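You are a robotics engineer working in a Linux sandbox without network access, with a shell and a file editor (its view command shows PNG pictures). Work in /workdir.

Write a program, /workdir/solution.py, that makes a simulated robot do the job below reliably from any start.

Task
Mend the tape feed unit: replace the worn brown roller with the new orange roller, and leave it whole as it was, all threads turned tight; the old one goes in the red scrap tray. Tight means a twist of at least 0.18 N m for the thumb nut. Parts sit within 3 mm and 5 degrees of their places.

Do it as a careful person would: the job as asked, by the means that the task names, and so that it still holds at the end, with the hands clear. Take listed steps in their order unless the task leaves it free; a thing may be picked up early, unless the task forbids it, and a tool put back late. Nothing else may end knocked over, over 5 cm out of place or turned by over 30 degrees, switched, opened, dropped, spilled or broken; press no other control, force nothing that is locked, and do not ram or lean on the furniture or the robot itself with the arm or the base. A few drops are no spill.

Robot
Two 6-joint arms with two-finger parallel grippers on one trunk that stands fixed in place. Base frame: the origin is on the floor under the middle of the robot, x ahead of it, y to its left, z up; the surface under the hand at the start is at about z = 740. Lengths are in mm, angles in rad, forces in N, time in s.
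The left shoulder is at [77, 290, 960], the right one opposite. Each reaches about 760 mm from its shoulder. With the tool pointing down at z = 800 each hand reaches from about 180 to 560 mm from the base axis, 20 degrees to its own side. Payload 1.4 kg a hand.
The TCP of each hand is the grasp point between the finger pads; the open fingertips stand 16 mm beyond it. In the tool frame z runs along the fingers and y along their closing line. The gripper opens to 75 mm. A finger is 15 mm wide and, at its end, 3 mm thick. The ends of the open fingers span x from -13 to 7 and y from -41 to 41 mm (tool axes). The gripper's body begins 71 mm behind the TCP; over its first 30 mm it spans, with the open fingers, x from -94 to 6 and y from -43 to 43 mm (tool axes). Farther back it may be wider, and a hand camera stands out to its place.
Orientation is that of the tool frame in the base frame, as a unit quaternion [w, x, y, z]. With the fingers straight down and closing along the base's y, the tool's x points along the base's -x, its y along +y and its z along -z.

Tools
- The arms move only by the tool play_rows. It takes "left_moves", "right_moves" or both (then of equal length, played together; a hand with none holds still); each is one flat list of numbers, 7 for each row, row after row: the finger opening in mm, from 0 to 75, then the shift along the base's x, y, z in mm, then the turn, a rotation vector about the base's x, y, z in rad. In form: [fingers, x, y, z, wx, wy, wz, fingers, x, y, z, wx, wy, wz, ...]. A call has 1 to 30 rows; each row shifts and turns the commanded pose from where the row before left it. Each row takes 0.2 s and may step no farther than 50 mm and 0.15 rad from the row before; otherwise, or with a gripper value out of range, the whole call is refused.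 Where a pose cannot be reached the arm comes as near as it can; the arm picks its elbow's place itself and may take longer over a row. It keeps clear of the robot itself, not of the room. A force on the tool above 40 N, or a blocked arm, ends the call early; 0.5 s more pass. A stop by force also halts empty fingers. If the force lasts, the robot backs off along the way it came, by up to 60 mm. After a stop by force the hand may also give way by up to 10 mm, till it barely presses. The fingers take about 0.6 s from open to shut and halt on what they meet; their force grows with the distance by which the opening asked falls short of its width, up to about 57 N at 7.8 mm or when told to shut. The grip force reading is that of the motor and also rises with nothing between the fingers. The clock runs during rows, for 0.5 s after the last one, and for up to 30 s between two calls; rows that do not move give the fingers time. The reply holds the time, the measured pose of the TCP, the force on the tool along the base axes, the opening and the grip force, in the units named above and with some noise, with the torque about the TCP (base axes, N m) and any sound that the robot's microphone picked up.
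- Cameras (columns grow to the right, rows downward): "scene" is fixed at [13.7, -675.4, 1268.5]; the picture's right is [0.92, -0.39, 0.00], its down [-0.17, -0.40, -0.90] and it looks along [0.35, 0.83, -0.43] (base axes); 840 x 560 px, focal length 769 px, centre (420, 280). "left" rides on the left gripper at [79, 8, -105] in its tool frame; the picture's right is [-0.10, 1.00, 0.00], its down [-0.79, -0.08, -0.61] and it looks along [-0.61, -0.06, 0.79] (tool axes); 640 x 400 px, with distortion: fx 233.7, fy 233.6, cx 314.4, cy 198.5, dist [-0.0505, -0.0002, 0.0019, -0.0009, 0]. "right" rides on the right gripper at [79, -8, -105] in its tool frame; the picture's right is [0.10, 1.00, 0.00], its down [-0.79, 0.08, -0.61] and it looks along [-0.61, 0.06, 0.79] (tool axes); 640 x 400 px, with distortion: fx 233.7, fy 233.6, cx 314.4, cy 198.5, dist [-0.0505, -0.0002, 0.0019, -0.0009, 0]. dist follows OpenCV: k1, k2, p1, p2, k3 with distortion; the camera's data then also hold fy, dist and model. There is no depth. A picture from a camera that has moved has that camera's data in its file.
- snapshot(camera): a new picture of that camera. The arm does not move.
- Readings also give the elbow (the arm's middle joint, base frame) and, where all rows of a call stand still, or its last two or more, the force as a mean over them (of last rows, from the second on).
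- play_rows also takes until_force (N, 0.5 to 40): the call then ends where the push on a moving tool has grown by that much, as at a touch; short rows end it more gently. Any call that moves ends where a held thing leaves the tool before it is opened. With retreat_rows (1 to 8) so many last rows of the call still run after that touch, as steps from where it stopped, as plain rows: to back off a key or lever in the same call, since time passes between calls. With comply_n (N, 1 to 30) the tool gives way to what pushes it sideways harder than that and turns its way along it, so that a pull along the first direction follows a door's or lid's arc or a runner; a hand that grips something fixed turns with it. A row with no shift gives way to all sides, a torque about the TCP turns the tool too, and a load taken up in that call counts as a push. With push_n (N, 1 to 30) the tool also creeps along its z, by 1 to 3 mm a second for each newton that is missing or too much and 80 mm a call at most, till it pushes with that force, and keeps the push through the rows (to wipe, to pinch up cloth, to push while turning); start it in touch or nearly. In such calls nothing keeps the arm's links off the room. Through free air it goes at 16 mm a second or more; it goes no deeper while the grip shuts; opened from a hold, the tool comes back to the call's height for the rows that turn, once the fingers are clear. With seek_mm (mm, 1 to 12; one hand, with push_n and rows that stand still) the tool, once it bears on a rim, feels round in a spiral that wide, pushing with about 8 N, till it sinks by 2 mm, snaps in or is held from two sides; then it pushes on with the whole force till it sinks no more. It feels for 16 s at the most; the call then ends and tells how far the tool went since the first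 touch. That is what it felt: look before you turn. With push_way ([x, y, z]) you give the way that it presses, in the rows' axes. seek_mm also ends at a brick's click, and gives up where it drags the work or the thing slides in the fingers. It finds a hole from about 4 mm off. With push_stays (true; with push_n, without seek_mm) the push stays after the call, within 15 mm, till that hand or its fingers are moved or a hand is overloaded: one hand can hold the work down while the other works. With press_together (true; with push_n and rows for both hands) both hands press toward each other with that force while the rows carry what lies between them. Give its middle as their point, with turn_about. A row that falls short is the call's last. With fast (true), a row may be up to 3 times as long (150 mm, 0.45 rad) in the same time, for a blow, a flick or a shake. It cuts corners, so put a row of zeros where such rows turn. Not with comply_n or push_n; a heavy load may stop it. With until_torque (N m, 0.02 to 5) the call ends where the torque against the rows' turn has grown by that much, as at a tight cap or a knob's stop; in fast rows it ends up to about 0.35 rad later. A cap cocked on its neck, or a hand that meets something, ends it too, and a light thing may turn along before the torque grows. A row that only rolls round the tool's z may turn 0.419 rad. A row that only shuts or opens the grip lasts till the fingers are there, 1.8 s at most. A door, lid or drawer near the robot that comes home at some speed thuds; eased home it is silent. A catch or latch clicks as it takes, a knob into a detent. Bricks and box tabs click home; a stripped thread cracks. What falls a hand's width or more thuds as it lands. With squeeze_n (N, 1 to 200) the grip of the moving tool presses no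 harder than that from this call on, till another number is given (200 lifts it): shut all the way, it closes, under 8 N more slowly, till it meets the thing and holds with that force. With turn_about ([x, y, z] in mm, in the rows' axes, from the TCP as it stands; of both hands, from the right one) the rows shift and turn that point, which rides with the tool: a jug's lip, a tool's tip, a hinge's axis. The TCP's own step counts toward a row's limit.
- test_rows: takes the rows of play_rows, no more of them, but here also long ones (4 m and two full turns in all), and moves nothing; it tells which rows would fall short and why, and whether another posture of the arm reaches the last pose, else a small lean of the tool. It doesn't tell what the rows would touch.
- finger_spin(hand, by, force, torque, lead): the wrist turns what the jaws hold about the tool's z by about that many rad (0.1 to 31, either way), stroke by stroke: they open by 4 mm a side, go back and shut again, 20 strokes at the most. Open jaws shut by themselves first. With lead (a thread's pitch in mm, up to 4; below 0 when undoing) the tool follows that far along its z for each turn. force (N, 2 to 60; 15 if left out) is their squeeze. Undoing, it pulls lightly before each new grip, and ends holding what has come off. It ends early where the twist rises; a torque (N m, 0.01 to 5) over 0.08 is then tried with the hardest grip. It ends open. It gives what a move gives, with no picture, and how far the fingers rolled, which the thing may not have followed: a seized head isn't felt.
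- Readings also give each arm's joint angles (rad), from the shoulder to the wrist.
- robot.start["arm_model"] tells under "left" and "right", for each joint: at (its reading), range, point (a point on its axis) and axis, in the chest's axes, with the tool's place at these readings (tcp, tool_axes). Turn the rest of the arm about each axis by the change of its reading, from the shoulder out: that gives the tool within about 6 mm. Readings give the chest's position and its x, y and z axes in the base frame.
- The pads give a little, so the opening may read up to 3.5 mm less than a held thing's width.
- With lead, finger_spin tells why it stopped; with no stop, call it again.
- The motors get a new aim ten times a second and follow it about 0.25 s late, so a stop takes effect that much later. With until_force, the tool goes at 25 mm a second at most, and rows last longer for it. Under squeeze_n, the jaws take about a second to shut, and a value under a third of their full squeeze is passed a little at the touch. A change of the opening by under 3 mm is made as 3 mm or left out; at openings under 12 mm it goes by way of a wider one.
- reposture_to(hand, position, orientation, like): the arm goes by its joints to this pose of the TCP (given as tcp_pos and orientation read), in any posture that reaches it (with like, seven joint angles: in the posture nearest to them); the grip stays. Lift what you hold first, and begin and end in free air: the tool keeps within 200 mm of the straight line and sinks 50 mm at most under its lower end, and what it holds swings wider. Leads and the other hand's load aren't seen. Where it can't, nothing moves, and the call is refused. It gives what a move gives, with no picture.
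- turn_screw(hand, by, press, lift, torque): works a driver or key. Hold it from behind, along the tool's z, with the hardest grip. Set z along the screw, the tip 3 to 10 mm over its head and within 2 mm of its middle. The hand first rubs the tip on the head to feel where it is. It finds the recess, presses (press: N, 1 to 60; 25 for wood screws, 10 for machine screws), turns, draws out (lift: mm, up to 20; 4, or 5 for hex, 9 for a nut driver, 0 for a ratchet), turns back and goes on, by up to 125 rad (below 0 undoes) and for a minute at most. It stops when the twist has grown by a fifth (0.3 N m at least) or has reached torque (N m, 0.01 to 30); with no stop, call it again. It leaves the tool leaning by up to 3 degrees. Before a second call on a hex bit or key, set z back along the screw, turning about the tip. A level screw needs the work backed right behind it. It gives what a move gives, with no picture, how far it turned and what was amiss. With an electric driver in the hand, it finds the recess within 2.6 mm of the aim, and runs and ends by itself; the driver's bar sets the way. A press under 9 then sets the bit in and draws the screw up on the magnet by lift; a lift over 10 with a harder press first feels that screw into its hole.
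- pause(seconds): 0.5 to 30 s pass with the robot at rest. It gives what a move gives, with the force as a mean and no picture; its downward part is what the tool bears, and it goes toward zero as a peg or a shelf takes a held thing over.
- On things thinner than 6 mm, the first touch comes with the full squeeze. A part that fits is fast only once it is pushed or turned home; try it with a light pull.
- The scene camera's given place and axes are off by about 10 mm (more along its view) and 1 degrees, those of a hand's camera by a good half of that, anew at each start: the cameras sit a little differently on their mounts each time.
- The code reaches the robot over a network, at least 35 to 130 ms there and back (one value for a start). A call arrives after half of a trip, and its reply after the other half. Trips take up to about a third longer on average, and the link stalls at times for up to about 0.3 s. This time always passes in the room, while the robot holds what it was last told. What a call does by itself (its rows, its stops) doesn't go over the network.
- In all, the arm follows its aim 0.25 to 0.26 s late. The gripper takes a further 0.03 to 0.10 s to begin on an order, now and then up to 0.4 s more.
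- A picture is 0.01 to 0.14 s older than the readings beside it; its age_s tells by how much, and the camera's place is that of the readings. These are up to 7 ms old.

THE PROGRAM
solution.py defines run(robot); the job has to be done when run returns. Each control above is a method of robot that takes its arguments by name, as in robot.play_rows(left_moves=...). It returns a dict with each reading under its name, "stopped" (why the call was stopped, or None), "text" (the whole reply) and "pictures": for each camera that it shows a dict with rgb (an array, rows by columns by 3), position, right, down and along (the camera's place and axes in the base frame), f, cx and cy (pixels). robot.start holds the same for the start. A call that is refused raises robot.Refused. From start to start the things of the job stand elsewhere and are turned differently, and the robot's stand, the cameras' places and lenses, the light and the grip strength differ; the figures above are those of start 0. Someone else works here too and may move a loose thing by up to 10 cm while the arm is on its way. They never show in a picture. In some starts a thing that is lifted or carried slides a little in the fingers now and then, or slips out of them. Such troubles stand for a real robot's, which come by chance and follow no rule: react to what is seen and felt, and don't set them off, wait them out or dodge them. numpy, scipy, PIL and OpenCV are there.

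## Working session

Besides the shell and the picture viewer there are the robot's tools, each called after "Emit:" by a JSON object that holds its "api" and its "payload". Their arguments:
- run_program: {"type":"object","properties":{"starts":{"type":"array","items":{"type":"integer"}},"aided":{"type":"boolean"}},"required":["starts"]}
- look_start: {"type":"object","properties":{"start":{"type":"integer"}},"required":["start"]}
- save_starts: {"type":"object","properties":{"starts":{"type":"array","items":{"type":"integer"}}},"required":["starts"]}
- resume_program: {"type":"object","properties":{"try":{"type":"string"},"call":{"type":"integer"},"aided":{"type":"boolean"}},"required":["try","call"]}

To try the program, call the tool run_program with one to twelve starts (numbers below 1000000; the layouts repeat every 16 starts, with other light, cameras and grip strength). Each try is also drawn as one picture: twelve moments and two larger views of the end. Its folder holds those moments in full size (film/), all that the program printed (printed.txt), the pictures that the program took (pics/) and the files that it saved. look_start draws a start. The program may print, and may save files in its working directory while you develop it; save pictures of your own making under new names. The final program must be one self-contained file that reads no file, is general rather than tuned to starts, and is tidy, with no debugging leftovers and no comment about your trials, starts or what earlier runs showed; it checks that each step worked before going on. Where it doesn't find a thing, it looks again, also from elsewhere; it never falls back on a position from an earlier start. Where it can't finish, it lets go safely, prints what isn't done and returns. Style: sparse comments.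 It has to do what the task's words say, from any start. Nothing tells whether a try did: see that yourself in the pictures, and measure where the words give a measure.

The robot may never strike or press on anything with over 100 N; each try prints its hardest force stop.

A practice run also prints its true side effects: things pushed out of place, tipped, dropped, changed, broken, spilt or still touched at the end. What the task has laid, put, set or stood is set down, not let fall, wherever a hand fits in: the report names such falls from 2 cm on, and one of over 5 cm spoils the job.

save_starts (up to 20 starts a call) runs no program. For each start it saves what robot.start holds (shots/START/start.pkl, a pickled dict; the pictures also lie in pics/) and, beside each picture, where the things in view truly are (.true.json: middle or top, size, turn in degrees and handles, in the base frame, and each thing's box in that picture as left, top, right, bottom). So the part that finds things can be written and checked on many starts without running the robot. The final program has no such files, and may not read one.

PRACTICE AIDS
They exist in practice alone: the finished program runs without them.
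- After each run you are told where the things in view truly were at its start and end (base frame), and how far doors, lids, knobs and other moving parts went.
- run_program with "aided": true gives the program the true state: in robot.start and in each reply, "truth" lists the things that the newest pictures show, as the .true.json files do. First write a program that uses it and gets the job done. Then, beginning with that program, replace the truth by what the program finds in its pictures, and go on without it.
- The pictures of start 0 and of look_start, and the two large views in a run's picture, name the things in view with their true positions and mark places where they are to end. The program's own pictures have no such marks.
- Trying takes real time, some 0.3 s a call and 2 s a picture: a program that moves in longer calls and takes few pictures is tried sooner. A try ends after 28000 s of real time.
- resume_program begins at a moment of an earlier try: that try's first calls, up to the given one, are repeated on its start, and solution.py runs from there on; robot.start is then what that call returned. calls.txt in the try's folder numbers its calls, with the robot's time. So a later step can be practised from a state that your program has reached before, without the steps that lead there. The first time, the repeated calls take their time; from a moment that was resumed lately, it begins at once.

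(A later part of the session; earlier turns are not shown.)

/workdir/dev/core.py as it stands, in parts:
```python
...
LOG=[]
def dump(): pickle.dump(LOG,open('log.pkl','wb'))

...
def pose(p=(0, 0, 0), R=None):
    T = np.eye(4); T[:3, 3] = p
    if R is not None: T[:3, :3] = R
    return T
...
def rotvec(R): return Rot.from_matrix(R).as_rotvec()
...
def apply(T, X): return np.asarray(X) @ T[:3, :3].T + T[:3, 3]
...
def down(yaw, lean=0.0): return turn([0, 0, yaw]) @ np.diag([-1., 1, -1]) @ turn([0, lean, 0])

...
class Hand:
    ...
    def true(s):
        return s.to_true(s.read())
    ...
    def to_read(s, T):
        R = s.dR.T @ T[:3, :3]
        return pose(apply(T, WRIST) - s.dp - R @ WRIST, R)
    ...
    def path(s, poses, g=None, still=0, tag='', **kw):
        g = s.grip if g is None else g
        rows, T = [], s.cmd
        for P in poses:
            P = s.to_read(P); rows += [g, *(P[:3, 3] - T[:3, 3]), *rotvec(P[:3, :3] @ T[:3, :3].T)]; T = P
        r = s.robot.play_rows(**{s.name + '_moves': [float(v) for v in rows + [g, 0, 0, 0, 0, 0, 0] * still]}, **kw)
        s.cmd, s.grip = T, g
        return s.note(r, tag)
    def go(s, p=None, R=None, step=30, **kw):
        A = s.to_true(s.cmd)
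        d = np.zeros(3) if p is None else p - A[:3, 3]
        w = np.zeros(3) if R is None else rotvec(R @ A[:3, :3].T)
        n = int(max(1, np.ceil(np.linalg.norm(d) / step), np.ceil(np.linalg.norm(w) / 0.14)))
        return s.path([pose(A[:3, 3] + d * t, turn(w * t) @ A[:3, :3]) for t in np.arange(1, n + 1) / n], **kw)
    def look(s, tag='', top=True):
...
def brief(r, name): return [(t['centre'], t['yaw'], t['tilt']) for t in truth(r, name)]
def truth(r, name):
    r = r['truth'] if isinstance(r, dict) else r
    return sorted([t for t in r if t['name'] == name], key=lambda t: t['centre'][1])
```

```bash
cd /workdir && ls -la . dev runs && cat dev/core.py
```

```text
.:
total 36
drwxr-xr-x  8 agent agent 4096 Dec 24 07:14 .
drwxr-xr-x 22 root  root  4096 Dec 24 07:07 ..
drwxr-xr-x  3 agent agent 4096 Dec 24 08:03 dev
drwxr-xr-x  2 agent agent 4096 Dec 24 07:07 pics
drwxr-xr-x  7 agent agent 4096 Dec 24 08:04 runs
drwxr-xr-x 34 agent agent 4096 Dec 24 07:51 shots
-rw-r--r--  1 agent agent  834 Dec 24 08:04 solution.py
drwxr-xr-x  3 agent agent 4096 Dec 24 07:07 start0
drwxr-xr-x  2 agent agent 4096 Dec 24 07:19 view

dev:
total 150880
drwxr-xr-x 3 agent agent      4096 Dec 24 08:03 .
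drwxr-xr-x 8 agent agent      4096 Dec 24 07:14 ..
-rw-r--r-- 1 agent agent 129662189 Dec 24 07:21 S3.pkl
-rw-r--r-- 1 agent agent  24748267 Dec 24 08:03 S3b.pkl
drwxr-xr-x 2 agent agent      4096 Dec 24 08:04 __pycache__
-rw-r--r-- 1 agent agent      4541 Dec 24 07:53 ba_fing.py
-rw-r--r-- 1 agent agent      2428 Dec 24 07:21 ba_unit.py
-rw-r--r-- 1 agent agent      5012 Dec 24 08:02 ba_unit2.py
-rw-r--r-- 1 agent agent     13843 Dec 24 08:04 core.py
-rw-r--r-- 1 agent agent      1262 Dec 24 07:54 errm.py
-rw-r--r-- 1 agent agent      6063 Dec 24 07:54 fing.pkl
-rw-r--r-- 1 agent agent      1619 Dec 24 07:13 kin.py
-rw-r--r-- 1 agent agent      2040 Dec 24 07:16 lib.py
-rw-r--r-- 1 agent agent       963 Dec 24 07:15 mont.py
-rw-r--r-- 1 agent agent       835 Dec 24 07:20 vis0.py
-rw-r--r-- 1 agent agent      2750 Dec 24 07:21 vis1.py

runs:
total 28
drwxr-xr-x 7 agent agent 4096 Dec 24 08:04 .
drwxr-xr-x 8 agent agent 4096 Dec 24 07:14 ..
drwxr-xr-x 4 agent agent 4096 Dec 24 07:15 002_start0
drwxr-xr-x 4 agent agent 4096 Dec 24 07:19 003_start0
drwxr-xr-x 4 agent agent 4096 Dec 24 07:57 005_start0
drwxr-xr-x 4 agent agent 4096 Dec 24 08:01 006_start0
drwxr-xr-x 4 agent agent 4096 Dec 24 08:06 007_start0
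import numpy as np, cv2, pickle
from scipy.ndimage import gaussian_filter1d
from scipy.spatial.transform import Rotation as Rot
np.set_printoptions(precision=2,suppress=True,linewidth=200,legacy='1.25')
LOG=[]
def dump(): pickle.dump(LOG,open('log.pkl','wb'))

FINGER = np.array([(6.1, 21.95, -45.8), (6.1, 14.2, -27.4), (5.9, 7.45, -10.5), (5.75, 2.65, 16.8),
                   (5.05, 0.15, 16.9), (-5.25, 0.05, 16.5), (-18.0, 0.05, 2.2), (-49.7, 2.15, -33.1)])
ARROW = [(-22.05, -2.35), (-22.05, 2.35), (-34.9, 2.35), (-34.9, 5.9), (-46.1, 0), (-34.9, -5.9), (-34.9, -2.35)]

def pose(p=(0, 0, 0), R=None):
    T = np.eye(4); T[:3, 3] = p
    if R is not None: T[:3, :3] = R
    return T
def turn(w): return Rot.from_rotvec(w).as_matrix()
def rotvec(R): return Rot.from_matrix(R).as_rotvec()
def inv(T): return pose(-T[:3, :3].T @ T[:3, 3], T[:3, :3].T)
def apply(T, X): return np.asarray(X) @ T[:3, :3].T + T[:3, 3]
def nudge(v): return pose(v[:3], turn(v[3:6]))
def down(yaw, lean=0.0): return turn([0, 0, yaw]) @ np.diag([-1., 1, -1]) @ turn([0, lean, 0])

def line(a, b, n, margin=None):
    a, b = np.array(a, float), np.array(b, float)
    m = 0.5 / n if margin is None else margin
    return a + np.linspace(m, 1 - m, n)[:, None] * (b - a), np.tile((b - a) / np.linalg.norm(b - a), (n, 1))
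def join(parts): return np.vstack([p[0] for p in parts]), np.vstack([p[1] for p in parts])
def box_outline(eye, a, b, z0, z1, n=30):
    c = [(a, -b), (a, b), (-a, b), (-a, -b)]
    z = np.where([eye[0] > a, eye[1] > b, eye[0] < -a, eye[1] < -b], z0, z1)
    return join([line((*c[i], z[i]), (*c[(i + 1) % 4], z[i]), n, 0.05) for i in range(4)])
def drum_outline(eye, r, z0, z1, at=(0, 0), n=40):
    a = np.arange(n) * 2 * np.pi / n
    u = np.c_[np.cos(a), np.sin(a)]
    near = ((eye[:2] - at - r * u) * u).sum(1) > 0
    return np.c_[at + r * u, np.where(near, z0, z1)], np.c_[-u[:, 1], u[:, 0], 0 * a]
def drum_points(r, z0, z1, at=(0, 0)):
    a = np.arange(16) * np.pi / 8
    return np.array([(at[0] + r * np.cos(t), at[1] + r * np.sin(t), z) for t in a for z in (z0, z1)])
def finger_shape(g):
    X, D = join([line(FINGER[i], FINGER[i + 1], n, 0.3 if n == 2 else None) for i, n in enumerate([8, 8, 8, 2, 4, 10, 10])])
    X = X + [0, g / 2, 0]
    out = [('dark', np.vstack([X, X * [1, -1, 1]]), np.vstack([D, -D * [1, -1, 1]]))]
    return lambda eye: out
def blocked(eye, X, lo, hi):
    d = X - eye; d[abs(d) < 1e-9] = 1e-9
    a, b = (np.array(lo) - eye) / d, (np.array(hi) - eye) / d
    return np.minimum(a, b).max(1) < np.minimum(np.maximum(a, b).min(1), 0.999)
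def unit_shape(eye):
    arrow = join([line((*ARROW[i], 0), (*ARROW[(i + 1) % 7], 0), n, 0.25 if n > 1 else 0.5) for i, n in enumerate([1, 4, 1, 4, 4, 1, 4])])
    screws = [drum_outline(eye, 1.55, 2.3, 2.3, (x, y), 6) for x in (-35.95, 35.95) for y in (-72.9, 72.9)]
    X, D = box_outline(eye, 44, 84.65, -40, -40)
    keep = (abs(X[:, 1]) > 62) & (abs(X[:, 0]) > 14)
    below = [(X[keep], D[keep])]
    for y in (-96.85, 96.85):
        X, D = box_outline(eye - [0, y, 0], 12.05, 10, -40, -36.4, 6)
        X = X + [0, y, 0]
        keep = (abs(X[:, 1]) > 87) & ~blocked(eye, X, (-47, -84, -40), (47, 84, 0))
        below.append((X[keep], D[keep]))
    X, D = join(below)
    keep = ~blocked(eye, X, (-52, -87, -7), (52, 87, 1))
    out = []
    for layer, X, D in [('white', *box_outline(eye, 50.1, 84.85, -6, 0)), ('red', *arrow), ('dark', *join(screws + [(X[keep], D[keep])]))]:
        hid = blocked(eye, X, (-15, -77, 29), (15, 77, 40)) | blocked(eye, X, (-17, -33, 0), (17, 33, 30))
        for y in (-62, 62):
            hid |= blocked(eye, X, (-14, y - 14, 38), (14, y + 14, 60)) | blocked(eye, X, (-8, y - 8, 0), (8, y + 8, 30))
        out.append((layer, X[~hid], D[~hid]))
    return [o for o in out if len(o[1])]
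def nut_shape(eye): return [('brass', *drum_outline(eye, 12.7, 5, 16))]
INSET=dict(white=0.55,brass=0.45)
WRIST=np.array([-44.,0,-130])

class View:
    def __init__(s, pic):
        s.pic = pic
        r, g, b = np.moveaxis(pic['rgb'].astype(np.float32), 2, 0)
        s.layer = dict(white=0.7 * r + 0.3 * b, red=r - g, brass=r - b, dark=-(r + 2 * g + b) / 4, light=(r + 2 * g + b) / 4)
        s.hidden = np.zeros(r.shape, np.uint8)
    def project(s, X):
        p = s.pic
        z = np.maximum(X[..., 2], 1.0)
        x, y = np.clip(X[..., 0] / z, -2, 2), np.clip(X[..., 1] / z, -2, 2)
        k1, k2, p1, p2, k3 = p.get('dist', np.zeros(5))
        r2 = x * x + y * y
        k = 1 + r2 * (k1 + r2 * (k2 + r2 * k3))
        return np.stack([p['f'] * (x * k + 2 * p1 * x * y + p2 * (r2 + 2 * x * x)) + p['cx'],
                         p.get('fy', p['f']) * (y * k + p1 * (r2 + 2 * y * y) + 2 * p2 * x * y) + p['cy']], -1)
    def cover(s, X, mask=None, hull=True):
        mask = s.hidden if mask is None else mask
        u = np.round(s.project(X)).astype(np.int32)
        u = cv2.convexHull(u) if hull else u
        cv2.fillPoly(mask, [u], 1); cv2.polylines(mask, [u], True, 1, 5)
    def normals(s, T, X, D):
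        u = s.project(apply(T, X)); t = s.project(apply(T, X + 0.2 * D)) - u
        t /= np.linalg.norm(t, axis=1)[:, None] + 1e-9
        return u, np.c_[-t[:, 1], t[:, 0]]
    def free(s, u, mask):
        h, w = mask.shape
        i = np.clip(np.round(u).astype(int), 0, [w - 1, h - 1])
        return (u.min(-1) > 4) & (u[..., 0] < w - 5) & (u[..., 1] < h - 5) & (mask[i[..., 1], i[..., 0]] == 0)
    def edges(s, layer, u, n, reach):
        d = np.arange(-reach - 2, reach + 2.01, 0.25)
        P = u[:, None] + d[None, :, None] * n[:, None]
        t = np.c_[n[:, 1], -n[:, 0]][:, None]
        prof = sum(cv2.remap(s.layer[layer], (P + k * t).astype(np.float32), None, cv2.INTER_LINEAR, borderMode=cv2.BORDER_REPLICATE) for k in (-1, 0, 1)) / 3
        g, d = -4 * gaussian_filter1d(prof, 2.5, axis=1, order=1)[:, 7:-7], d[7:-7]
        peak = (g[:, 1:-1] >= g[:, :-2]) & (g[:, 1:-1] > g[:, 2:])
        w = np.where(peak, (g * np.exp(-0.5 * (d / reach) ** 2))[:, 1:-1], -1)
        i, k = w.argmax(1) + 1, np.arange(len(u))
        a, b, c = g[k, i - 1], g[k, i], g[k, i + 1]
        off = d[i] + 0.125 * np.clip((a - c) / np.minimum(a - 2 * b + c, -1e-6), -1, 1)
        return u + off[:, None] * n, (w.max(1) > 0) & (b > 5)
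    def coarse(s, shape, T, shifts, mask):
        score = np.zeros(len(shifts))
        for layer, X, D in shape(inv(T)[:3, 3]):
            gy, gx = np.gradient(cv2.GaussianBlur(s.layer[layer], (0, 0), 2))
            n = s.normals(T, X, D)[1]
            u = s.project(apply(T, X)[None] + shifts[:, None])
            i = np.clip(np.round(u).astype(int), 0, [gx.shape[1] - 1, gx.shape[0] - 1])
            fall = -(gx[i[..., 1], i[..., 0]] * n[:, 0] + gy[i[..., 1], i[..., 0]] * n[:, 1])
            score += (np.clip(fall, -4, 8) * s.free(u, mask)).sum(1)
        return shifts[score.argmax()]
    def fit(s, shape, A, B, spread, reaches=(8, 5, 3, 2, 2), mask=None, start=None, swell=0.3):
        mask = s.hidden if mask is None else mask
        spread = np.r_[spread, swell]
        x = np.zeros(7) if start is None else np.r_[start, 0] / spread
        place = lambda x: A @ nudge(x * spread) @ B
        for reach in reaches:
            T, found, seen, total = place(x), [], 0, 0
            for k, (layer, X, D) in enumerate(shape(inv(T)[:3, 3])):
                u, n = s.normals(T, X, D)
                e, ok = s.edges(layer, u, n, reach)
                free = s.free(u, mask); ok &= free
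                seen += free.sum(); total += len(X)
                e = e + INSET.get(layer, 0) * n
                found.append((X[ok], e[ok], n[ok], np.full(ok.sum(), k == 0)))
            X, e, n, main = (np.concatenate(c) for c in zip(*found))
            if len(X) < 8: return place(x), dict(match=0, seen=0, rms=9, x=x)
            miss = lambda x: ((s.project(apply(place(x), X)) - e) * n).sum(1) + main * x[6] * spread[6]
            for _ in range(4):
                r = miss(x)
                J = np.array([(miss(x + 1e-3 * d) - r) * 1e3 for d in np.eye(7)]).T
                w = min(6, 16 / reach) / (1 + (r / (reach / 5)) ** 2)
                H = J.T @ (w[:, None] * J) + np.eye(7)
                x = x - np.linalg.solve(H, J.T @ (w * r) + x)
        r = miss(x); good = abs(r) < 0.8
        s.dbg=(s.project(apply(place(x),X)),good)
        return place(x), dict(match=round(good.sum() / max(seen, 1),2), seen=round(seen / total,2), rms=round(float(np.median(abs(r))),2), x=x*spread*[1,1,1,57.3,57.3,57.3,1], sd=np.sqrt(np.diag(np.linalg.inv(H)))*spread*[1,1,1,57.3,57.3,57.3,1])

def grid(*axes): return np.stack(np.meshgrid(*axes, indexing='ij'), -1).reshape(-1, len(axes))
def read_pose(r, h):
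    w, x, y, z = r[h + '_orientation']
    return pose(r[h + '_tcp_pos'], Rot.from_quat([x, y, z, w]).as_matrix())
def cam_pose(p): return pose(p['position'], Rot.from_matrix(np.array([p['right'], p['down'], p['along']]).T).as_matrix())
def calibrate(pic, T, g):
    v = View(pic); N = inv(cam_pose(pic)) @ T
    shift = v.coarse(finger_shape(g), N, grid(np.arange(-14, 14.1, 1.5), np.arange(-14, 14.1, 1.5), np.arange(-24, 31, 3)), v.hidden)
    return v.fit(finger_shape(g), np.eye(4), N, [4, 4, 9, .007, .007, .007], (5, 3, 2, 2), start=np.r_[shift, 0, 0, 0])
def hide_hand(v, C, g):
    for side in (1, -1):
        X = np.vstack([(7, 31, -72), (7, 31, -57), (6.5, 27, -53), FINGER, (-85, 0, -60), (-40, 0, -72)])
        v.cover(apply(C, (X + [0, g / 2, 0]) * [1, side, 1]), hull=False)
    v.cover(apply(C, grid([7], [-g / 2 - 31, g / 2 + 31, -45, 45], [-57, -110])))

class Hand:
    def __init__(s, robot, name, unit):
        s.robot, s.name, s.unit = robot, name, unit
        s.last = robot.start; s.cmd = s.read(); s.grip = round(s.last[name + '_grip_width'])
        s.dp, s.dR = np.zeros(3), np.eye(3); s.known = False
        if name in s.last['pictures']:
            s.C, q = calibrate(s.last['pictures'][name], s.read(), s.width()); print(name, 'cal', q)
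        s.held = None
    def read(s): return read_pose(s.last, s.name)
    def width(s): return s.last[s.name + '_grip_width']
    def true(s):
        return s.to_true(s.read())
    def to_true(s, T):
        R = s.dR @ T[:3, :3]
        return pose(apply(T, WRIST) + s.dp - R @ WRIST, R)
    def to_read(s, T):
        R = s.dR.T @ T[:3, :3]
        return pose(apply(T, WRIST) - s.dp - R @ WRIST, R)
    def note(s, r, tag=''):
        h = s.name; s.last = r; T = s.read()
        extra = [l for l in r['text'].split('\n') if not l.startswith(('time', 'left_', 'right_', 'chest', 'left joints', 'right joints'))]
        print(tag, 't', r['time'], 'p', s.true()[:3, 3], 'err', T[:3, 3] - s.cmd[:3, 3], np.degrees(rotvec(T[:3, :3] @ s.cmd[:3, :3].T)), 'F', r.get(h + '_mean force', r[h + '_wrist_force']), r[h + '_wrist_torque'], 'g', r[h + '_grip_width'], r[h + '_gripper_force'], r['stopped'] or '', extra or '')
        LOG.append((tag, {k: v for k, v in r.items() if k != 'pictures'}))
        if r['stopped'] or any('out of reach' in k for k in r): s.cmd = T
        return r
    def rows(s, d, w=(0, 0, 0), g=None, step=30, still=0, tag='', **kw):
        d, w = np.array(d, float), np.array(w, float)
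        g = s.grip if g is None else g
        n = int(max(1, np.ceil(np.linalg.norm(d) / step), np.ceil(np.linalg.norm(w) / 0.14)))
        r = s.robot.play_rows(**{s.name + '_moves': [float(v) for v in ([g, *(d / n), *(w / n)] * n + [g, 0, 0, 0, 0, 0, 0] * still)]}, **kw)
        s.cmd = pose(s.cmd[:3, 3] + d, turn(w) @ s.cmd[:3, :3]); s.grip = g
        return s.note(r, tag)
    def path(s, poses, g=None, still=0, tag='', **kw):
        g = s.grip if g is None else g
        rows, T = [], s.cmd
        for P in poses:
            P = s.to_read(P); rows += [g, *(P[:3, 3] - T[:3, 3]), *rotvec(P[:3, :3] @ T[:3, :3].T)]; T = P
        r = s.robot.play_rows(**{s.name + '_moves': [float(v) for v in rows + [g, 0, 0, 0, 0, 0, 0] * still]}, **kw)
        s.cmd, s.grip = T, g
        return s.note(r, tag)
    def go(s, p=None, R=None, step=30, **kw):
        A = s.to_true(s.cmd)
        d = np.zeros(3) if p is None else p - A[:3, 3]
        w = np.zeros(3) if R is None else rotvec(R @ A[:3, :3].T)
        n = int(max(1, np.ceil(np.linalg.norm(d) / step), np.ceil(np.linalg.norm(w) / 0.14)))
        return s.path([pose(A[:3, 3] + d * t, turn(w * t) @ A[:3, :3]) for t in np.arange(1, n + 1) / n], **kw)
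    def look(s, tag='', top=True):
        r = s.robot.snapshot(camera=s.name); pic = r['pictures'][s.name]
        v = View(pic); hide_hand(v, s.C, s.width())
        B = inv(s.true()) @ s.unit
        mask = v.hidden.copy()
        start = None
        if not s.known:
            a = np.arange(-24, 24.1, 2)
            start = np.r_[s.C[:3, :3].T @ v.coarse(unit_shape, s.C @ B, grid(a, a, [-10, 0, 10]), mask), 0, 0, 0]
        elif s.held is not None: v.cover(apply(s.C, s.held), mask)
        T, q = v.fit(unit_shape, s.C, B, [4, 4, 4, .015, .015, .015] if s.known else [10, 10, 10, .06, .06, .06], mask=mask, start=start, reaches=(8,5,3,2,2) if s.known else (10,10,8,5,3,2,2))
        if q['match'] > 0.6 and q['seen'] > 0.3:
            W = s.unit @ inv(T) @ s.C; Rd = s.read()
            s.dp, s.dR, s.known = apply(W, WRIST) - apply(Rd, WRIST), W[:3, :3] @ Rd[:3, :3].T, True
        print('  look', tag, *q.values(), 'dp', s.dp, np.degrees(rotvec(s.dR)), 'tcp', s.true()[:3, 3])
        r['state'] = {k: x for k, x in s.last.items() if k not in ('pictures', 'arm_model')}; r['C'] = s.C; r['W'] = s.true(); r['unit'] = s.unit
        LOG.append(('snap:' + tag, r)); s.truth = r.get('truth')
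        return v
def brief(r, name): return [(t['centre'], t['yaw'], t['tilt']) for t in truth(r, name)]
def truth(r, name):
    r = r['truth'] if isinstance(r, dict) else r
    return sorted([t for t in r if t['name'] == name], key=lambda t: t['centre'][1])
```

```bash
cd /workdir && cat solution.py && cat dev/kin.py && cat dev/mont.py && cat dev/vis0.py dev/vis1.py
```

```text
import sys; sys.path.insert(0,'/workdir/dev')
from core import *
def run(robot):
  try:
    c=np.array(truth(robot.start,'bearing bridge')[0]['centre']); U=pose(c-[0,0,34])
    L,R=Hand(robot,'left',U),Hand(robot,'right',U)
    L.go(np.array([300,400,1000.]),down(0))
    n=apply(U,[0,-62,0]); Y0,Y1=np.radians(-40),np.radians(110)
    R.go(n+[0,0,130],down(Y0)); R.look()
    R.go(n+[0,0,80],down(Y0),g=38); R.look()
    z=57
    R.go(n+[0,0,z],down(Y0),step=10); R.look()
    for k in range(10):
        R.go(n+[0,0,z],down(Y0),g=38)
        R.go(g=0,tag='shut',squeeze_n=40)
        if k<2: R.look('shut')
        R.go(n+[0,0,z+0.4],down(Y1),tag='turn')
        R.look('turned'); print('   ',brief(R.truth,'thumb nut')[0])
        R.go(g=38,tag='open')
        z=truth(R.truth,'thumb nut')[0]['centre'][2]-826+57
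  finally: dump()
import numpy as np, pickle
from scipy.spatial.transform import Rotation as Rot
from scipy.optimize import least_squares
IDX=[0,1,3,4,5,6]
class Arm:
    def __init__(s, m):
        s.at=np.array(m['at'])[IDX]; s.rng=np.array(m['range'])[IDX]
        s.pt=np.array(m['point'])[IDX]+[0,0,960]; s.ax=np.array(m['axis'])[IDX]
        s.ax/=np.linalg.norm(s.ax,axis=1)[:,None]
        s.p0=np.array(m['tcp'])+[0,0,960.]; s.R0=Rot.from_matrix(np.array(m['tool_axes']).T).as_matrix()
    def fk(s,q):
        R=np.eye(3); t=np.zeros(3)
        for i in range(6):
            Ri=Rot.from_rotvec(s.ax[i]*(q[i]-s.at[i])).as_matrix()
            t=t+R@(s.pt[i]-Ri@s.pt[i]); R=R@Ri
        return R@s.p0+t, R@s.R0
    def ik(s,p,R):
        def f(q):
            a,b=s.fk(q); return np.r_[a-p,200*Rot.from_matrix(b@R.T).as_rotvec()]
        r=least_squares(f,s.at,bounds=(s.rng[:,0],s.rng[:,1]))
        return r.x,np.linalg.norm(r.fun)
def down(yaw):
    return Rot.from_rotvec([0,0,yaw]).as_matrix()@np.diag([-1.,1,-1])
if __name__=='__main__':
    d=pickle.load(open('shots/0/start.pkl','rb'))
    A={h:Arm(d['arm_model'][h]) for h in ['left','right']}
    np.set_printoptions(precision=2,suppress=True,linewidth=200)
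    for p in [(467,-49,830),(467,-25,830),(467,75,830),(467,30,795),(467,13,814),(467,-70,795),(467,-87,814),(417,25,830),(417,-20,795),(367,1,830),(367,-25,830)]:
        for h in A:
            out=[]
            for yaw in range(-180,180,30):
                q,e=A[h].ik(np.array(p,float),down(np.radians(yaw)))
                if e<0.5: out.append(f'{yaw}:{q[2]:.2f}')
            print(p,h,' '.join(out))
import sys
from PIL import Image, ImageDraw
def mont(files,out,cols=3,scale=1,crop=None):
    ims=[]
    for f in files:
        im=Image.open(f).convert('RGB')
        if crop: im=im.crop(crop)
        im=im.resize((int(im.width*scale),int(im.height*scale)),Image.BICUBIC)
        ImageDraw.Draw(im).text((3,3),f.split('/')[-1],fill=(255,255,0))
        ims.append(im)
    w=max(i.width for i in ims);h=max(i.height for i in ims)
    W=Image.new('RGB',(w*min(cols,len(ims)),h*((len(ims)+cols-1)//cols)))
    for i,im in enumerate(ims): W.paste(im,((i%cols)*w,(i//cols)*h))
    W.save(out)
if __name__=='__main__':
    import argparse
    a=argparse.ArgumentParser(); a.add_argument('files',nargs='+'); a.add_argument('-o',default='/workdir/view/a.png'); a.add_argument('-c',type=int,default=3); a.add_argument('-s',type=float,default=1); a.add_argument('--crop',type=int,nargs=4)
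    a=a.parse_args(); mont(a.files,a.o,a.c,a.s,tuple(a.crop) if a.crop else None)
import numpy as np, cv2, pickle, json
from scipy.spatial.transform import Rotation as Rot
def Rq(q): return Rot.from_quat([q[1],q[2],q[3],q[0]]).as_matrix()
def camR(p): 
    return Rot.from_matrix(np.array([p['right'],p['down'],p['along']]).T).as_matrix()
def lens(p,X):
    x=X[...,0]/X[...,2]; y=X[...,1]/X[...,2]
    k1,k2,p1,p2,k3=p.get('dist',np.zeros(5))
    r2=x*x+y*y; s=1+r2*(k1+r2*(k2+r2*k3))
    return np.stack([p['f']*(x*s+2*p1*x*y+p2*(r2+2*x*x))+p['cx'],p.get('fy',p['f'])*(y*s+p1*(r2+2*y*y)+2*p2*x*y)+p['cy']],-1)
def snaps(run,tag):
    L=pickle.load(open(f'/workdir/runs/{run}/log.pkl','rb'))
    out=[]
    for t,r in L:
        if t.startswith('snap:'+tag):
            (h,p),=r['pictures'].items(); p=dict(p); p['hand']=h; p['state']=r['state']; p['truth']=r.get('truth'); p['tag']=t; out.append(p)
    return out
from vis0 import *
from scipy.optimize import least_squares
from scipy.ndimage import map_coordinates, gaussian_filter1d
def T4(R,p):
    T=np.eye(4);T[:3,:3]=R;T[:3,3]=p;return T
def inv(T): return T4(T[:3,:3].T,-T[:3,:3].T@T[:3,3])
def ap(T,X): return X@T[:3,:3].T+T[:3,3]
def step(v): return T4(Rot.from_rotvec(v[3:]).as_matrix(),v[:3])
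def chans(rgb):
    r,g,b=[rgb[...,i].astype(np.float32) for i in range(3)]
    return dict(white=r*.7+b*.3,red=r-g,brass=r-b,dark=-(r+2*g+b)/4,light=(r+2*g+b)/4)
def seg(a,b,n,m=0.06):
    a,b=np.array(a,float),np.array(b,float); t=np.linspace(m,1-m,n)[:,None]
    return a+t*(b-a),np.tile((b-a)/np.linalg.norm(b-a),(n,1))
def cat(L): return np.vstack([l[0] for l in L]),np.vstack([l[1] for l in L])
def boxsil(eye,a,b,z0,z1,n=30):
    c=[(a,-b),(a,b),(-a,b),(-a,-b)]; vis=[eye[0]>a,eye[1]>b,eye[0]<-a,eye[1]<-b]
    return cat([seg((*c[i],z0 if vis[i] else z1),(*c[(i+1)%4],z0 if vis[i] else z1),n) for i in range(4)])
def cylsil(eye,c,r,z0,z1,n=40):
    a=np.arange(n)*2*np.pi/n; u=np.c_[np.cos(a),np.sin(a)]
    near=(eye[:2]-c-r*u)*u; near=near.sum(1)>0
    return np.c_[c+r*u,np.where(near,z0,z1)],np.c_[-u[:,1],u[:,0],0*a]
def normals(p,T,X,D):
    u=lens(p,ap(T,X)); t=lens(p,ap(T,X+0.2*D))-u; t/=np.linalg.norm(t,axis=1)[:,None]
    return u,np.c_[-t[:,1],t[:,0]]
def edges(img,u,n,reach,thr):
    s=np.arange(-reach-2,reach+2.01,0.25)
    P=u[:,None]+s[None,:,None]*n[:,None]; t=np.c_[n[:,1],-n[:,0]][:,None]
    prof=sum(map_coordinates(img,[(P+k*t)[...,1],(P+k*t)[...,0]],order=1,mode='nearest') for k in(-1,0,1))/3
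    g=-gaussian_filter1d(prof,2.5,axis=1,order=1)*4
    g=g[:,7:-7]; s=s[7:-7]
    w=g*np.exp(-0.5*(s/reach)**2)
    pk=(g[:,1:-1]>=g[:,:-2])&(g[:,1:-1]>g[:,2:]); w=np.where(pk,w[:,1:-1],-1)
    i=w.argmax(1)+1; k=np.arange(len(u))
    a,b,c=g[k,i-1],g[k,i],g[k,i+1]
    d=s[i]+0.25*0.5*(a-c)/np.minimum(a-2*b+c,-1e-6)
    ok=(w.max(1)>0)&(b>thr)&(u[:,0]>4)&(u[:,0]<img.shape[1]-4)&(u[:,1]>4)&(u[:,1]<img.shape[0]-4)
    return u+d[:,None]*n,ok,b
def draw(p,items,sc=3,crop=None):
    im=cv2.resize(p['rgb'],None,fx=sc,fy=sc,interpolation=cv2.INTER_CUBIC)
    for u,col in items:
        for q in u:
            if np.all(np.abs(q)<3000): cv2.circle(im,(int(round(((q[0]+.5)*sc-.5)*16)),int(round(((q[1]+.5)*sc-.5)*16))),16,col,-1,cv2.LINE_AA,4)
    if crop is not None: im=im[max(0,int(crop[1]*sc)):int(crop[3]*sc),max(0,int(crop[0]*sc)):int(crop[2]*sc)]
    return im
def save(ims,cols,name='a'):
    h=max(i.shape[0] for i in ims);w=max(i.shape[1] for i in ims)
    W=np.zeros((h*((len(ims)+cols-1)//cols),w*cols,3),np.uint8)
    for k,i in enumerate(ims): W[k//cols*h:k//cols*h+i.shape[0],k%cols*w:k%cols*w+i.shape[1]]=i
    cv2.imwrite(f'/workdir/view/{name}.png',W[...,::-1])
```

View /workdir/start0/pics/000_scene.png

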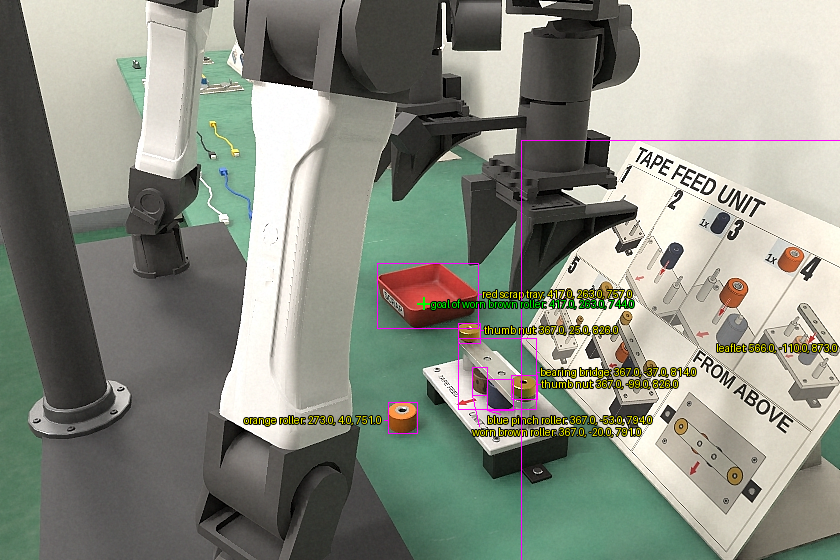

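```bash
cd /workdir && cat runs/007_start0/calls.txt | tail -20; tail -22 runs/007_start0/printed.txt | cut -c1-260; ls runs/007_start0/pics
```

```text
40 75.6 s play_rows
41 77.0 s play_rows
42 81.4 s play_rows
43 81.5 s snapshot
44 82.5 s play_rows
45 86.9 s play_rows
46 88.1 s play_rows
47 92.5 s play_rows
48 92.6 s snapshot
49 93.6 s play_rows
50 98.0 s play_rows
51 99.4 s play_rows
52 103.8 s play_rows
53 103.9 s snapshot
54 104.9 s play_rows
55 109.3 s play_rows
56 110.9 s play_rows
57 115.3 s play_rows
58 115.4 s snapshot
59 116.4 s play_rows
turn t 81.4 p [ 369.28 -104.2   839.31] err [ 2.33 -5.19 -0.14] [-1.6  -0.67 -0.12] F [6.0, 1.7, 1.2] [0.07, 0.19, -0.11] g 24.8 37.5  
  look turned 0.97 0.82 0.15 [-0.11 -0.02 -0.14  0.08 -0.09 -0.04  0.34] [0.17 0.32 0.26 0.23 0.11 0.06 0.09] dp [10.89 -8.78 -1.93] [-2.06  3.13 -1.97] tcp [ 369.3  -104.31  839.17]
    ([367.0, -99.0, 829.0], -117.0, 0)
open t 82.5 p [ 366.74 -100.4   837.74] err [-0.27 -1.29 -1.54] [-0.33 -0.02  0.09] F [4.43, 2.04, -0.27] [-0.02, 0.04, -0.05] g 37.6 0.1  
 t 86.9 p [366.26 -99.09 838.53] err [-0.69 -0.1  -1.54] [-0.39  0.05  0.79] F [5.6, 3.0, -1.2] [0.01, 0.06, 0.07] g 37.6 0.2  
shut t 88.1 p [365.54 -99.98 837.88] err [-1.39 -1.   -2.24] [-0.67  0.27  0.57] F [0.66, 0.61, -0.17] [0.0, 0.0, 0.01] g 24.8 36.8  
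turn t 92.5 p [ 369.52 -104.95  840.59] err [ 2.56 -5.91  0.2 ] [-1.47 -1.08  0.08] F [7.4, 2.5, 1.8] [-0.16, 0.38, -0.08] g 24.4 37.4  
  look turned 0.99 0.83 0.17 [-0.02 -0.01  0.13  0.1  -0.03  0.13  0.32] [0.17 0.33 0.27 0.23 0.11 0.06 0.09] dp [10.97 -8.69 -1.83] [-2.13  3.21 -1.83] tcp [ 369.52 -104.97  840.72]
    ([367.0, -99.0, 829.0], 33.0, 0)
open t 93.6 p [366.74 -99.36 840.41] err [-0.24 -0.31 -0.1 ] [-0.17 -0.17  0.39] F [1.18, -0.47, 0.0] [-0.08, 0.03, -0.01] g 37.6 0.0  
 t 98.0 p [366.88 -98.24 838.76] err [-0.06  0.75 -1.34] [-0.51  0.01  1.17] F [5.8, 3.0, -1.6] [-0.09, 0.01, 0.05] g 37.6 0.1  
shut t 99.4 p [ 365.47 -100.22  838.31] err [-1.46 -1.25 -1.84] [-0.75  0.35  0.92] F [0.62, 0.97, -0.5] [0.02, -0.1, 0.02] g 24.8 37.6  
turn t 103.8 p [ 369.5  -104.96  841.05] err [ 2.54 -5.95  0.62] [-1.86 -1.06 -0.05] F [6.1, 0.8, 1.8] [0.06, 0.2, -0.05] g 24.4 37.3  
  look turned 0.99 0.82 0.18 [ 0.08 -0.11 -0.08 -0.13 -0.05 -0.09  0.26] [0.17 0.33 0.26 0.23 0.11 0.06 0.09] dp [10.58 -8.64 -1.95] [-2.12  3.07 -1.92] tcp [ 369.37 -104.93  840.97]
    ([367.0, -99.0, 830.0], -177.0, 0)
open t 104.9 p [366.61 -99.62 838.94] err [-0.26 -0.65 -1.38] [-0.46 -0.21  0.26] F [3.84, 1.56, 0.01] [-0.1, 0.02, -0.04] g 37.6 0.0  
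 t 109.3 p [366.65 -99.61 839.1 ] err [-0.28 -0.63 -2.03] [-0.63  0.17  0.98] F [0.8, 0.9, 0.4] [-0.08, -0.01, 0.05] g 37.6 0.1  
shut t 110.9 p [ 365.74 -100.71  839.  ] err [-1.18 -1.73 -2.13] [-0.74  0.21  0.83] F [2.18, 1.99, -0.48] [-0.05, -0.06, -0.01] g 24.4 37.5  
turn t 115.3 p [ 369.08 -104.63  841.65] err [ 2.12 -5.6   0.25] [-1.47 -1.04  0.04] F [5.3, 1.7, 1.0] [0.02, -0.01, -0.04] g 24.4 37.2  
  look turned 0.99 0.82 0.19 [ 0.02  0.08  0.01 -0.12  0.09  0.02  0.31] [0.17 0.34 0.27 0.23 0.11 0.06 0.09] dp [10.45 -8.87 -1.87] [-2.    2.98 -1.9 ] tcp [ 369.15 -104.58  841.66]
    ([367.0, -99.0, 830.0], -27.0, 0)
open t 116.4 p [ 365.78 -100.06  840.46] err [-1.28 -1.1  -0.95] [-0.49 -0.2   0.49] F [0.52, -1.61, -0.52] [-0.06, 0.01, 0.0] g 38.6 0.1  
000_left.json
000_left.png
000_right.json
000_right.png
000_scene.json
000_scene.png
003_right.json
003_right.png
006_right.json
006_right.png
008_right.json
008_right.png
011_right.json
011_right.png
014_right.json
014_right.png
019_right.json
019_right.png
022_right.json
022_right.png
029_right.json
029_right.png
036_right.json
036_right.png
043_right.json
043_right.png
050_right.json
050_right.png
057_right.json
057_right.png
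064_right.json
064_right.png
071_right.json
071_right.png
078_right.json
078_right.png
```

View /workdir/runs/007_start0/film.png

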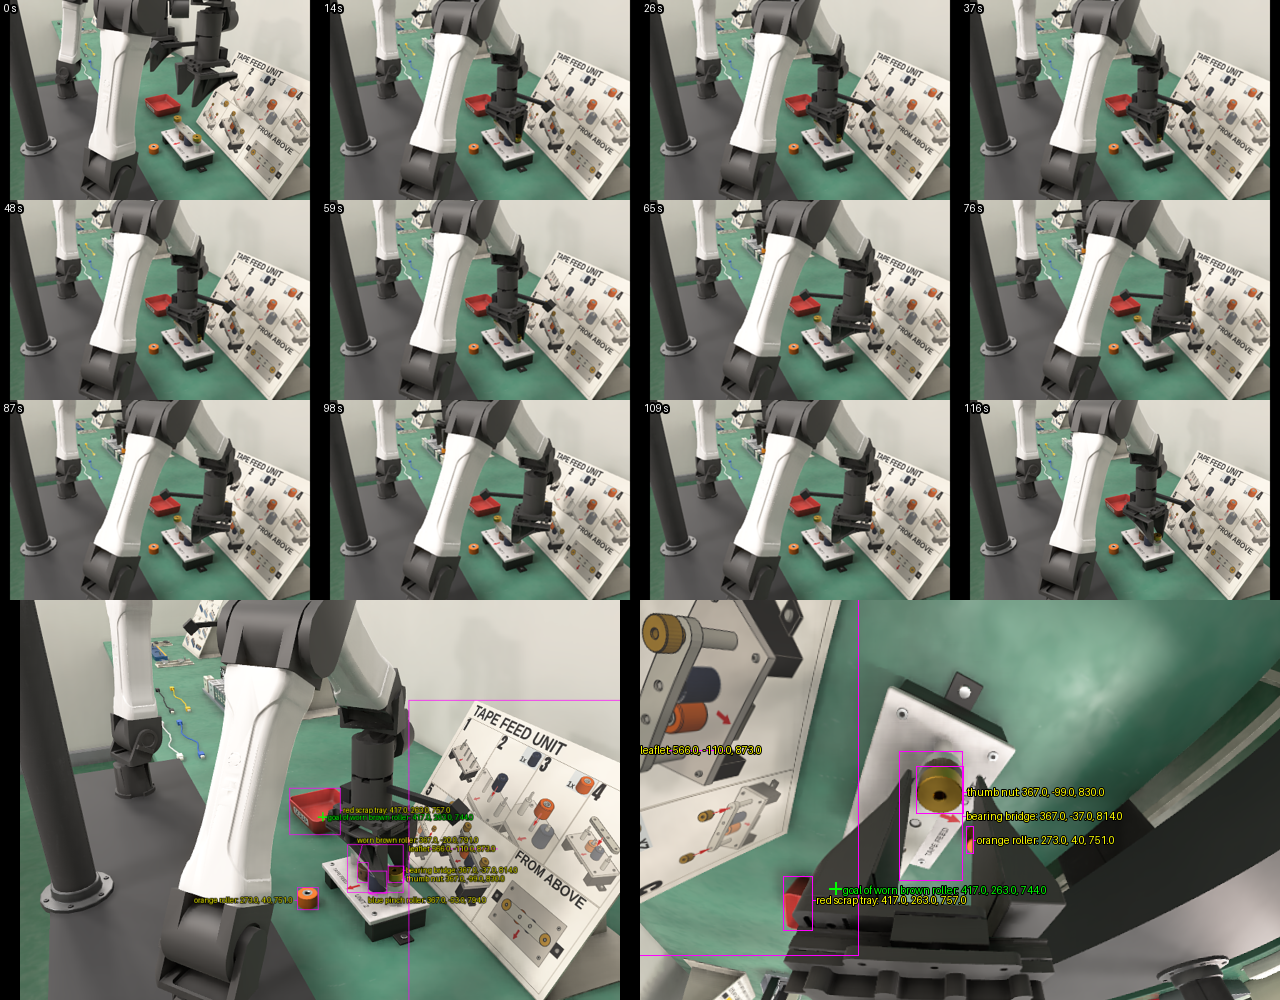

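```bash
cd /workdir && cat > dev/exp.py <<'EOF'
from core import *
import glob, os, copy
STATES=[]
KEEP=('cmd','grip','dp','dR','known','C','held','unit')
def boot(robot, run=None):
    if run is None:
        c=np.array(truth(robot.start,'bearing bridge')[0]['centre']); U=pose(c-[0,0,34])
        H=[Hand(robot,'left',U),Hand(robot,'right',U)]; M={}
    else:
        S=pickle.load(open(f'/workdir/runs/{run}/states.pkl','rb'))
        t,hs,M=min(S[::-1],key=lambda s:abs(s[0]-robot.start['time'])); print('resumed at',t,robot.start['time'])
        H=[]
        for name,d in zip(('left','right'),hs):
            h=Hand.__new__(Hand); h.robot,h.name,h.last=robot,name,robot.start; h.__dict__.update(d); H.append(h)
    old=Hand.note
    def note(s,r,tag=''):
        r=old(s,r,tag)
        for h in H: h.last=r
        STATES.append((r['time'],[{k:copy.deepcopy(getattr(h,k)) for k in KEEP} for h in H],copy.deepcopy(M)))
        return r
    Hand.note=note
    return H[0],H[1],H[0].unit,M
def done():
    dump(); pickle.dump(STATES,open('states.pkl','wb'))
def snap(robot,cam,tag,h=None):
    r=robot.snapshot(camera=cam)
    if h is not None:
        r['state']={k:x for k,x in h.last.items() if k not in('pictures','arm_model')}; r['C']=h.C; r['W']=h.true(); r['unit']=h.unit
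    LOG.append(('snap:'+tag,r)); return r
def play(h,steps,tag='',**kw):
    rows,T=[],h.cmd
    for g,P in steps:
        P=T if P is None else h.to_read(P); rows+=[g,*(P[:3,3]-T[:3,3]),*rotvec(P[:3,:3]@T[:3,:3].T)]; T=P
    r=h.robot.play_rows(**{h.name+'_moves':[float(v) for v in rows]},**kw)
    h.cmd,h.grip=T,g
    return h.note(r,tag)
def arc(p0,p1,y0,y1,step=0.4):
    n=int(np.ceil(abs(y1-y0)/step))
    return [pose(p0+(p1-p0)*t,down(y0+(y1-y0)*t)) for t in np.arange(1,n+1)/n]
EOF
cat > solution.py <<'EOF'
import sys; sys.path.insert(0,'/workdir/dev')
from exp import *
def run(robot):
  try:
    L,R,U,M=boot(robot)
    L.go(np.array([300,400,1000.]),down(0))
    n=apply(U,[0,-62,0]); Y0,Y1=np.radians(-60),np.radians(125); up=np.array([0,0,1.])
    R.go(n+[0,0,130],down(0)); R.look()
    R.go(n+[0,0,80],down(Y1),g=38); R.look()
    z=57
    R.go(n+z*up,down(Y1),step=10); R.look('Y1')
    for y in (60,0,-60):
        R.go(n+z*up,down(np.radians(y))); R.look('Y%d'%y)
    R.go(n+z*up,down(.5)); R.look('mid')
    R.go(n+z*up,down(Y0))
    for k in range(26):
        a=play(R,[(0,None)],'shut',squeeze_n=40); z0=R.true()[2,3]
        play(R,[(0,P) for P in arc(n+z*up,n+(z+6)*up,Y0,Y1)],'turn',fast=True)
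        print('  rise',R.true()[2,3]-z0)
        if R.true()[2,3]-z0>5: break
        z+=185/360
        play(R,[(38,None)]+[(38,P) for P in arc(n+(z+4)*up,n+z*up,Y1,Y0)],'back',fast=True)
        if k%3==0: print('   ',brief(snap(robot,'right','k',R)['truth'],'thumb nut')[0])
    print('   ',brief(snap(robot,'right','free',R)['truth'],'thumb nut')[0]); snap(robot,'scene','free')
  finally: done()
EOF
```

```text
(no output)
```

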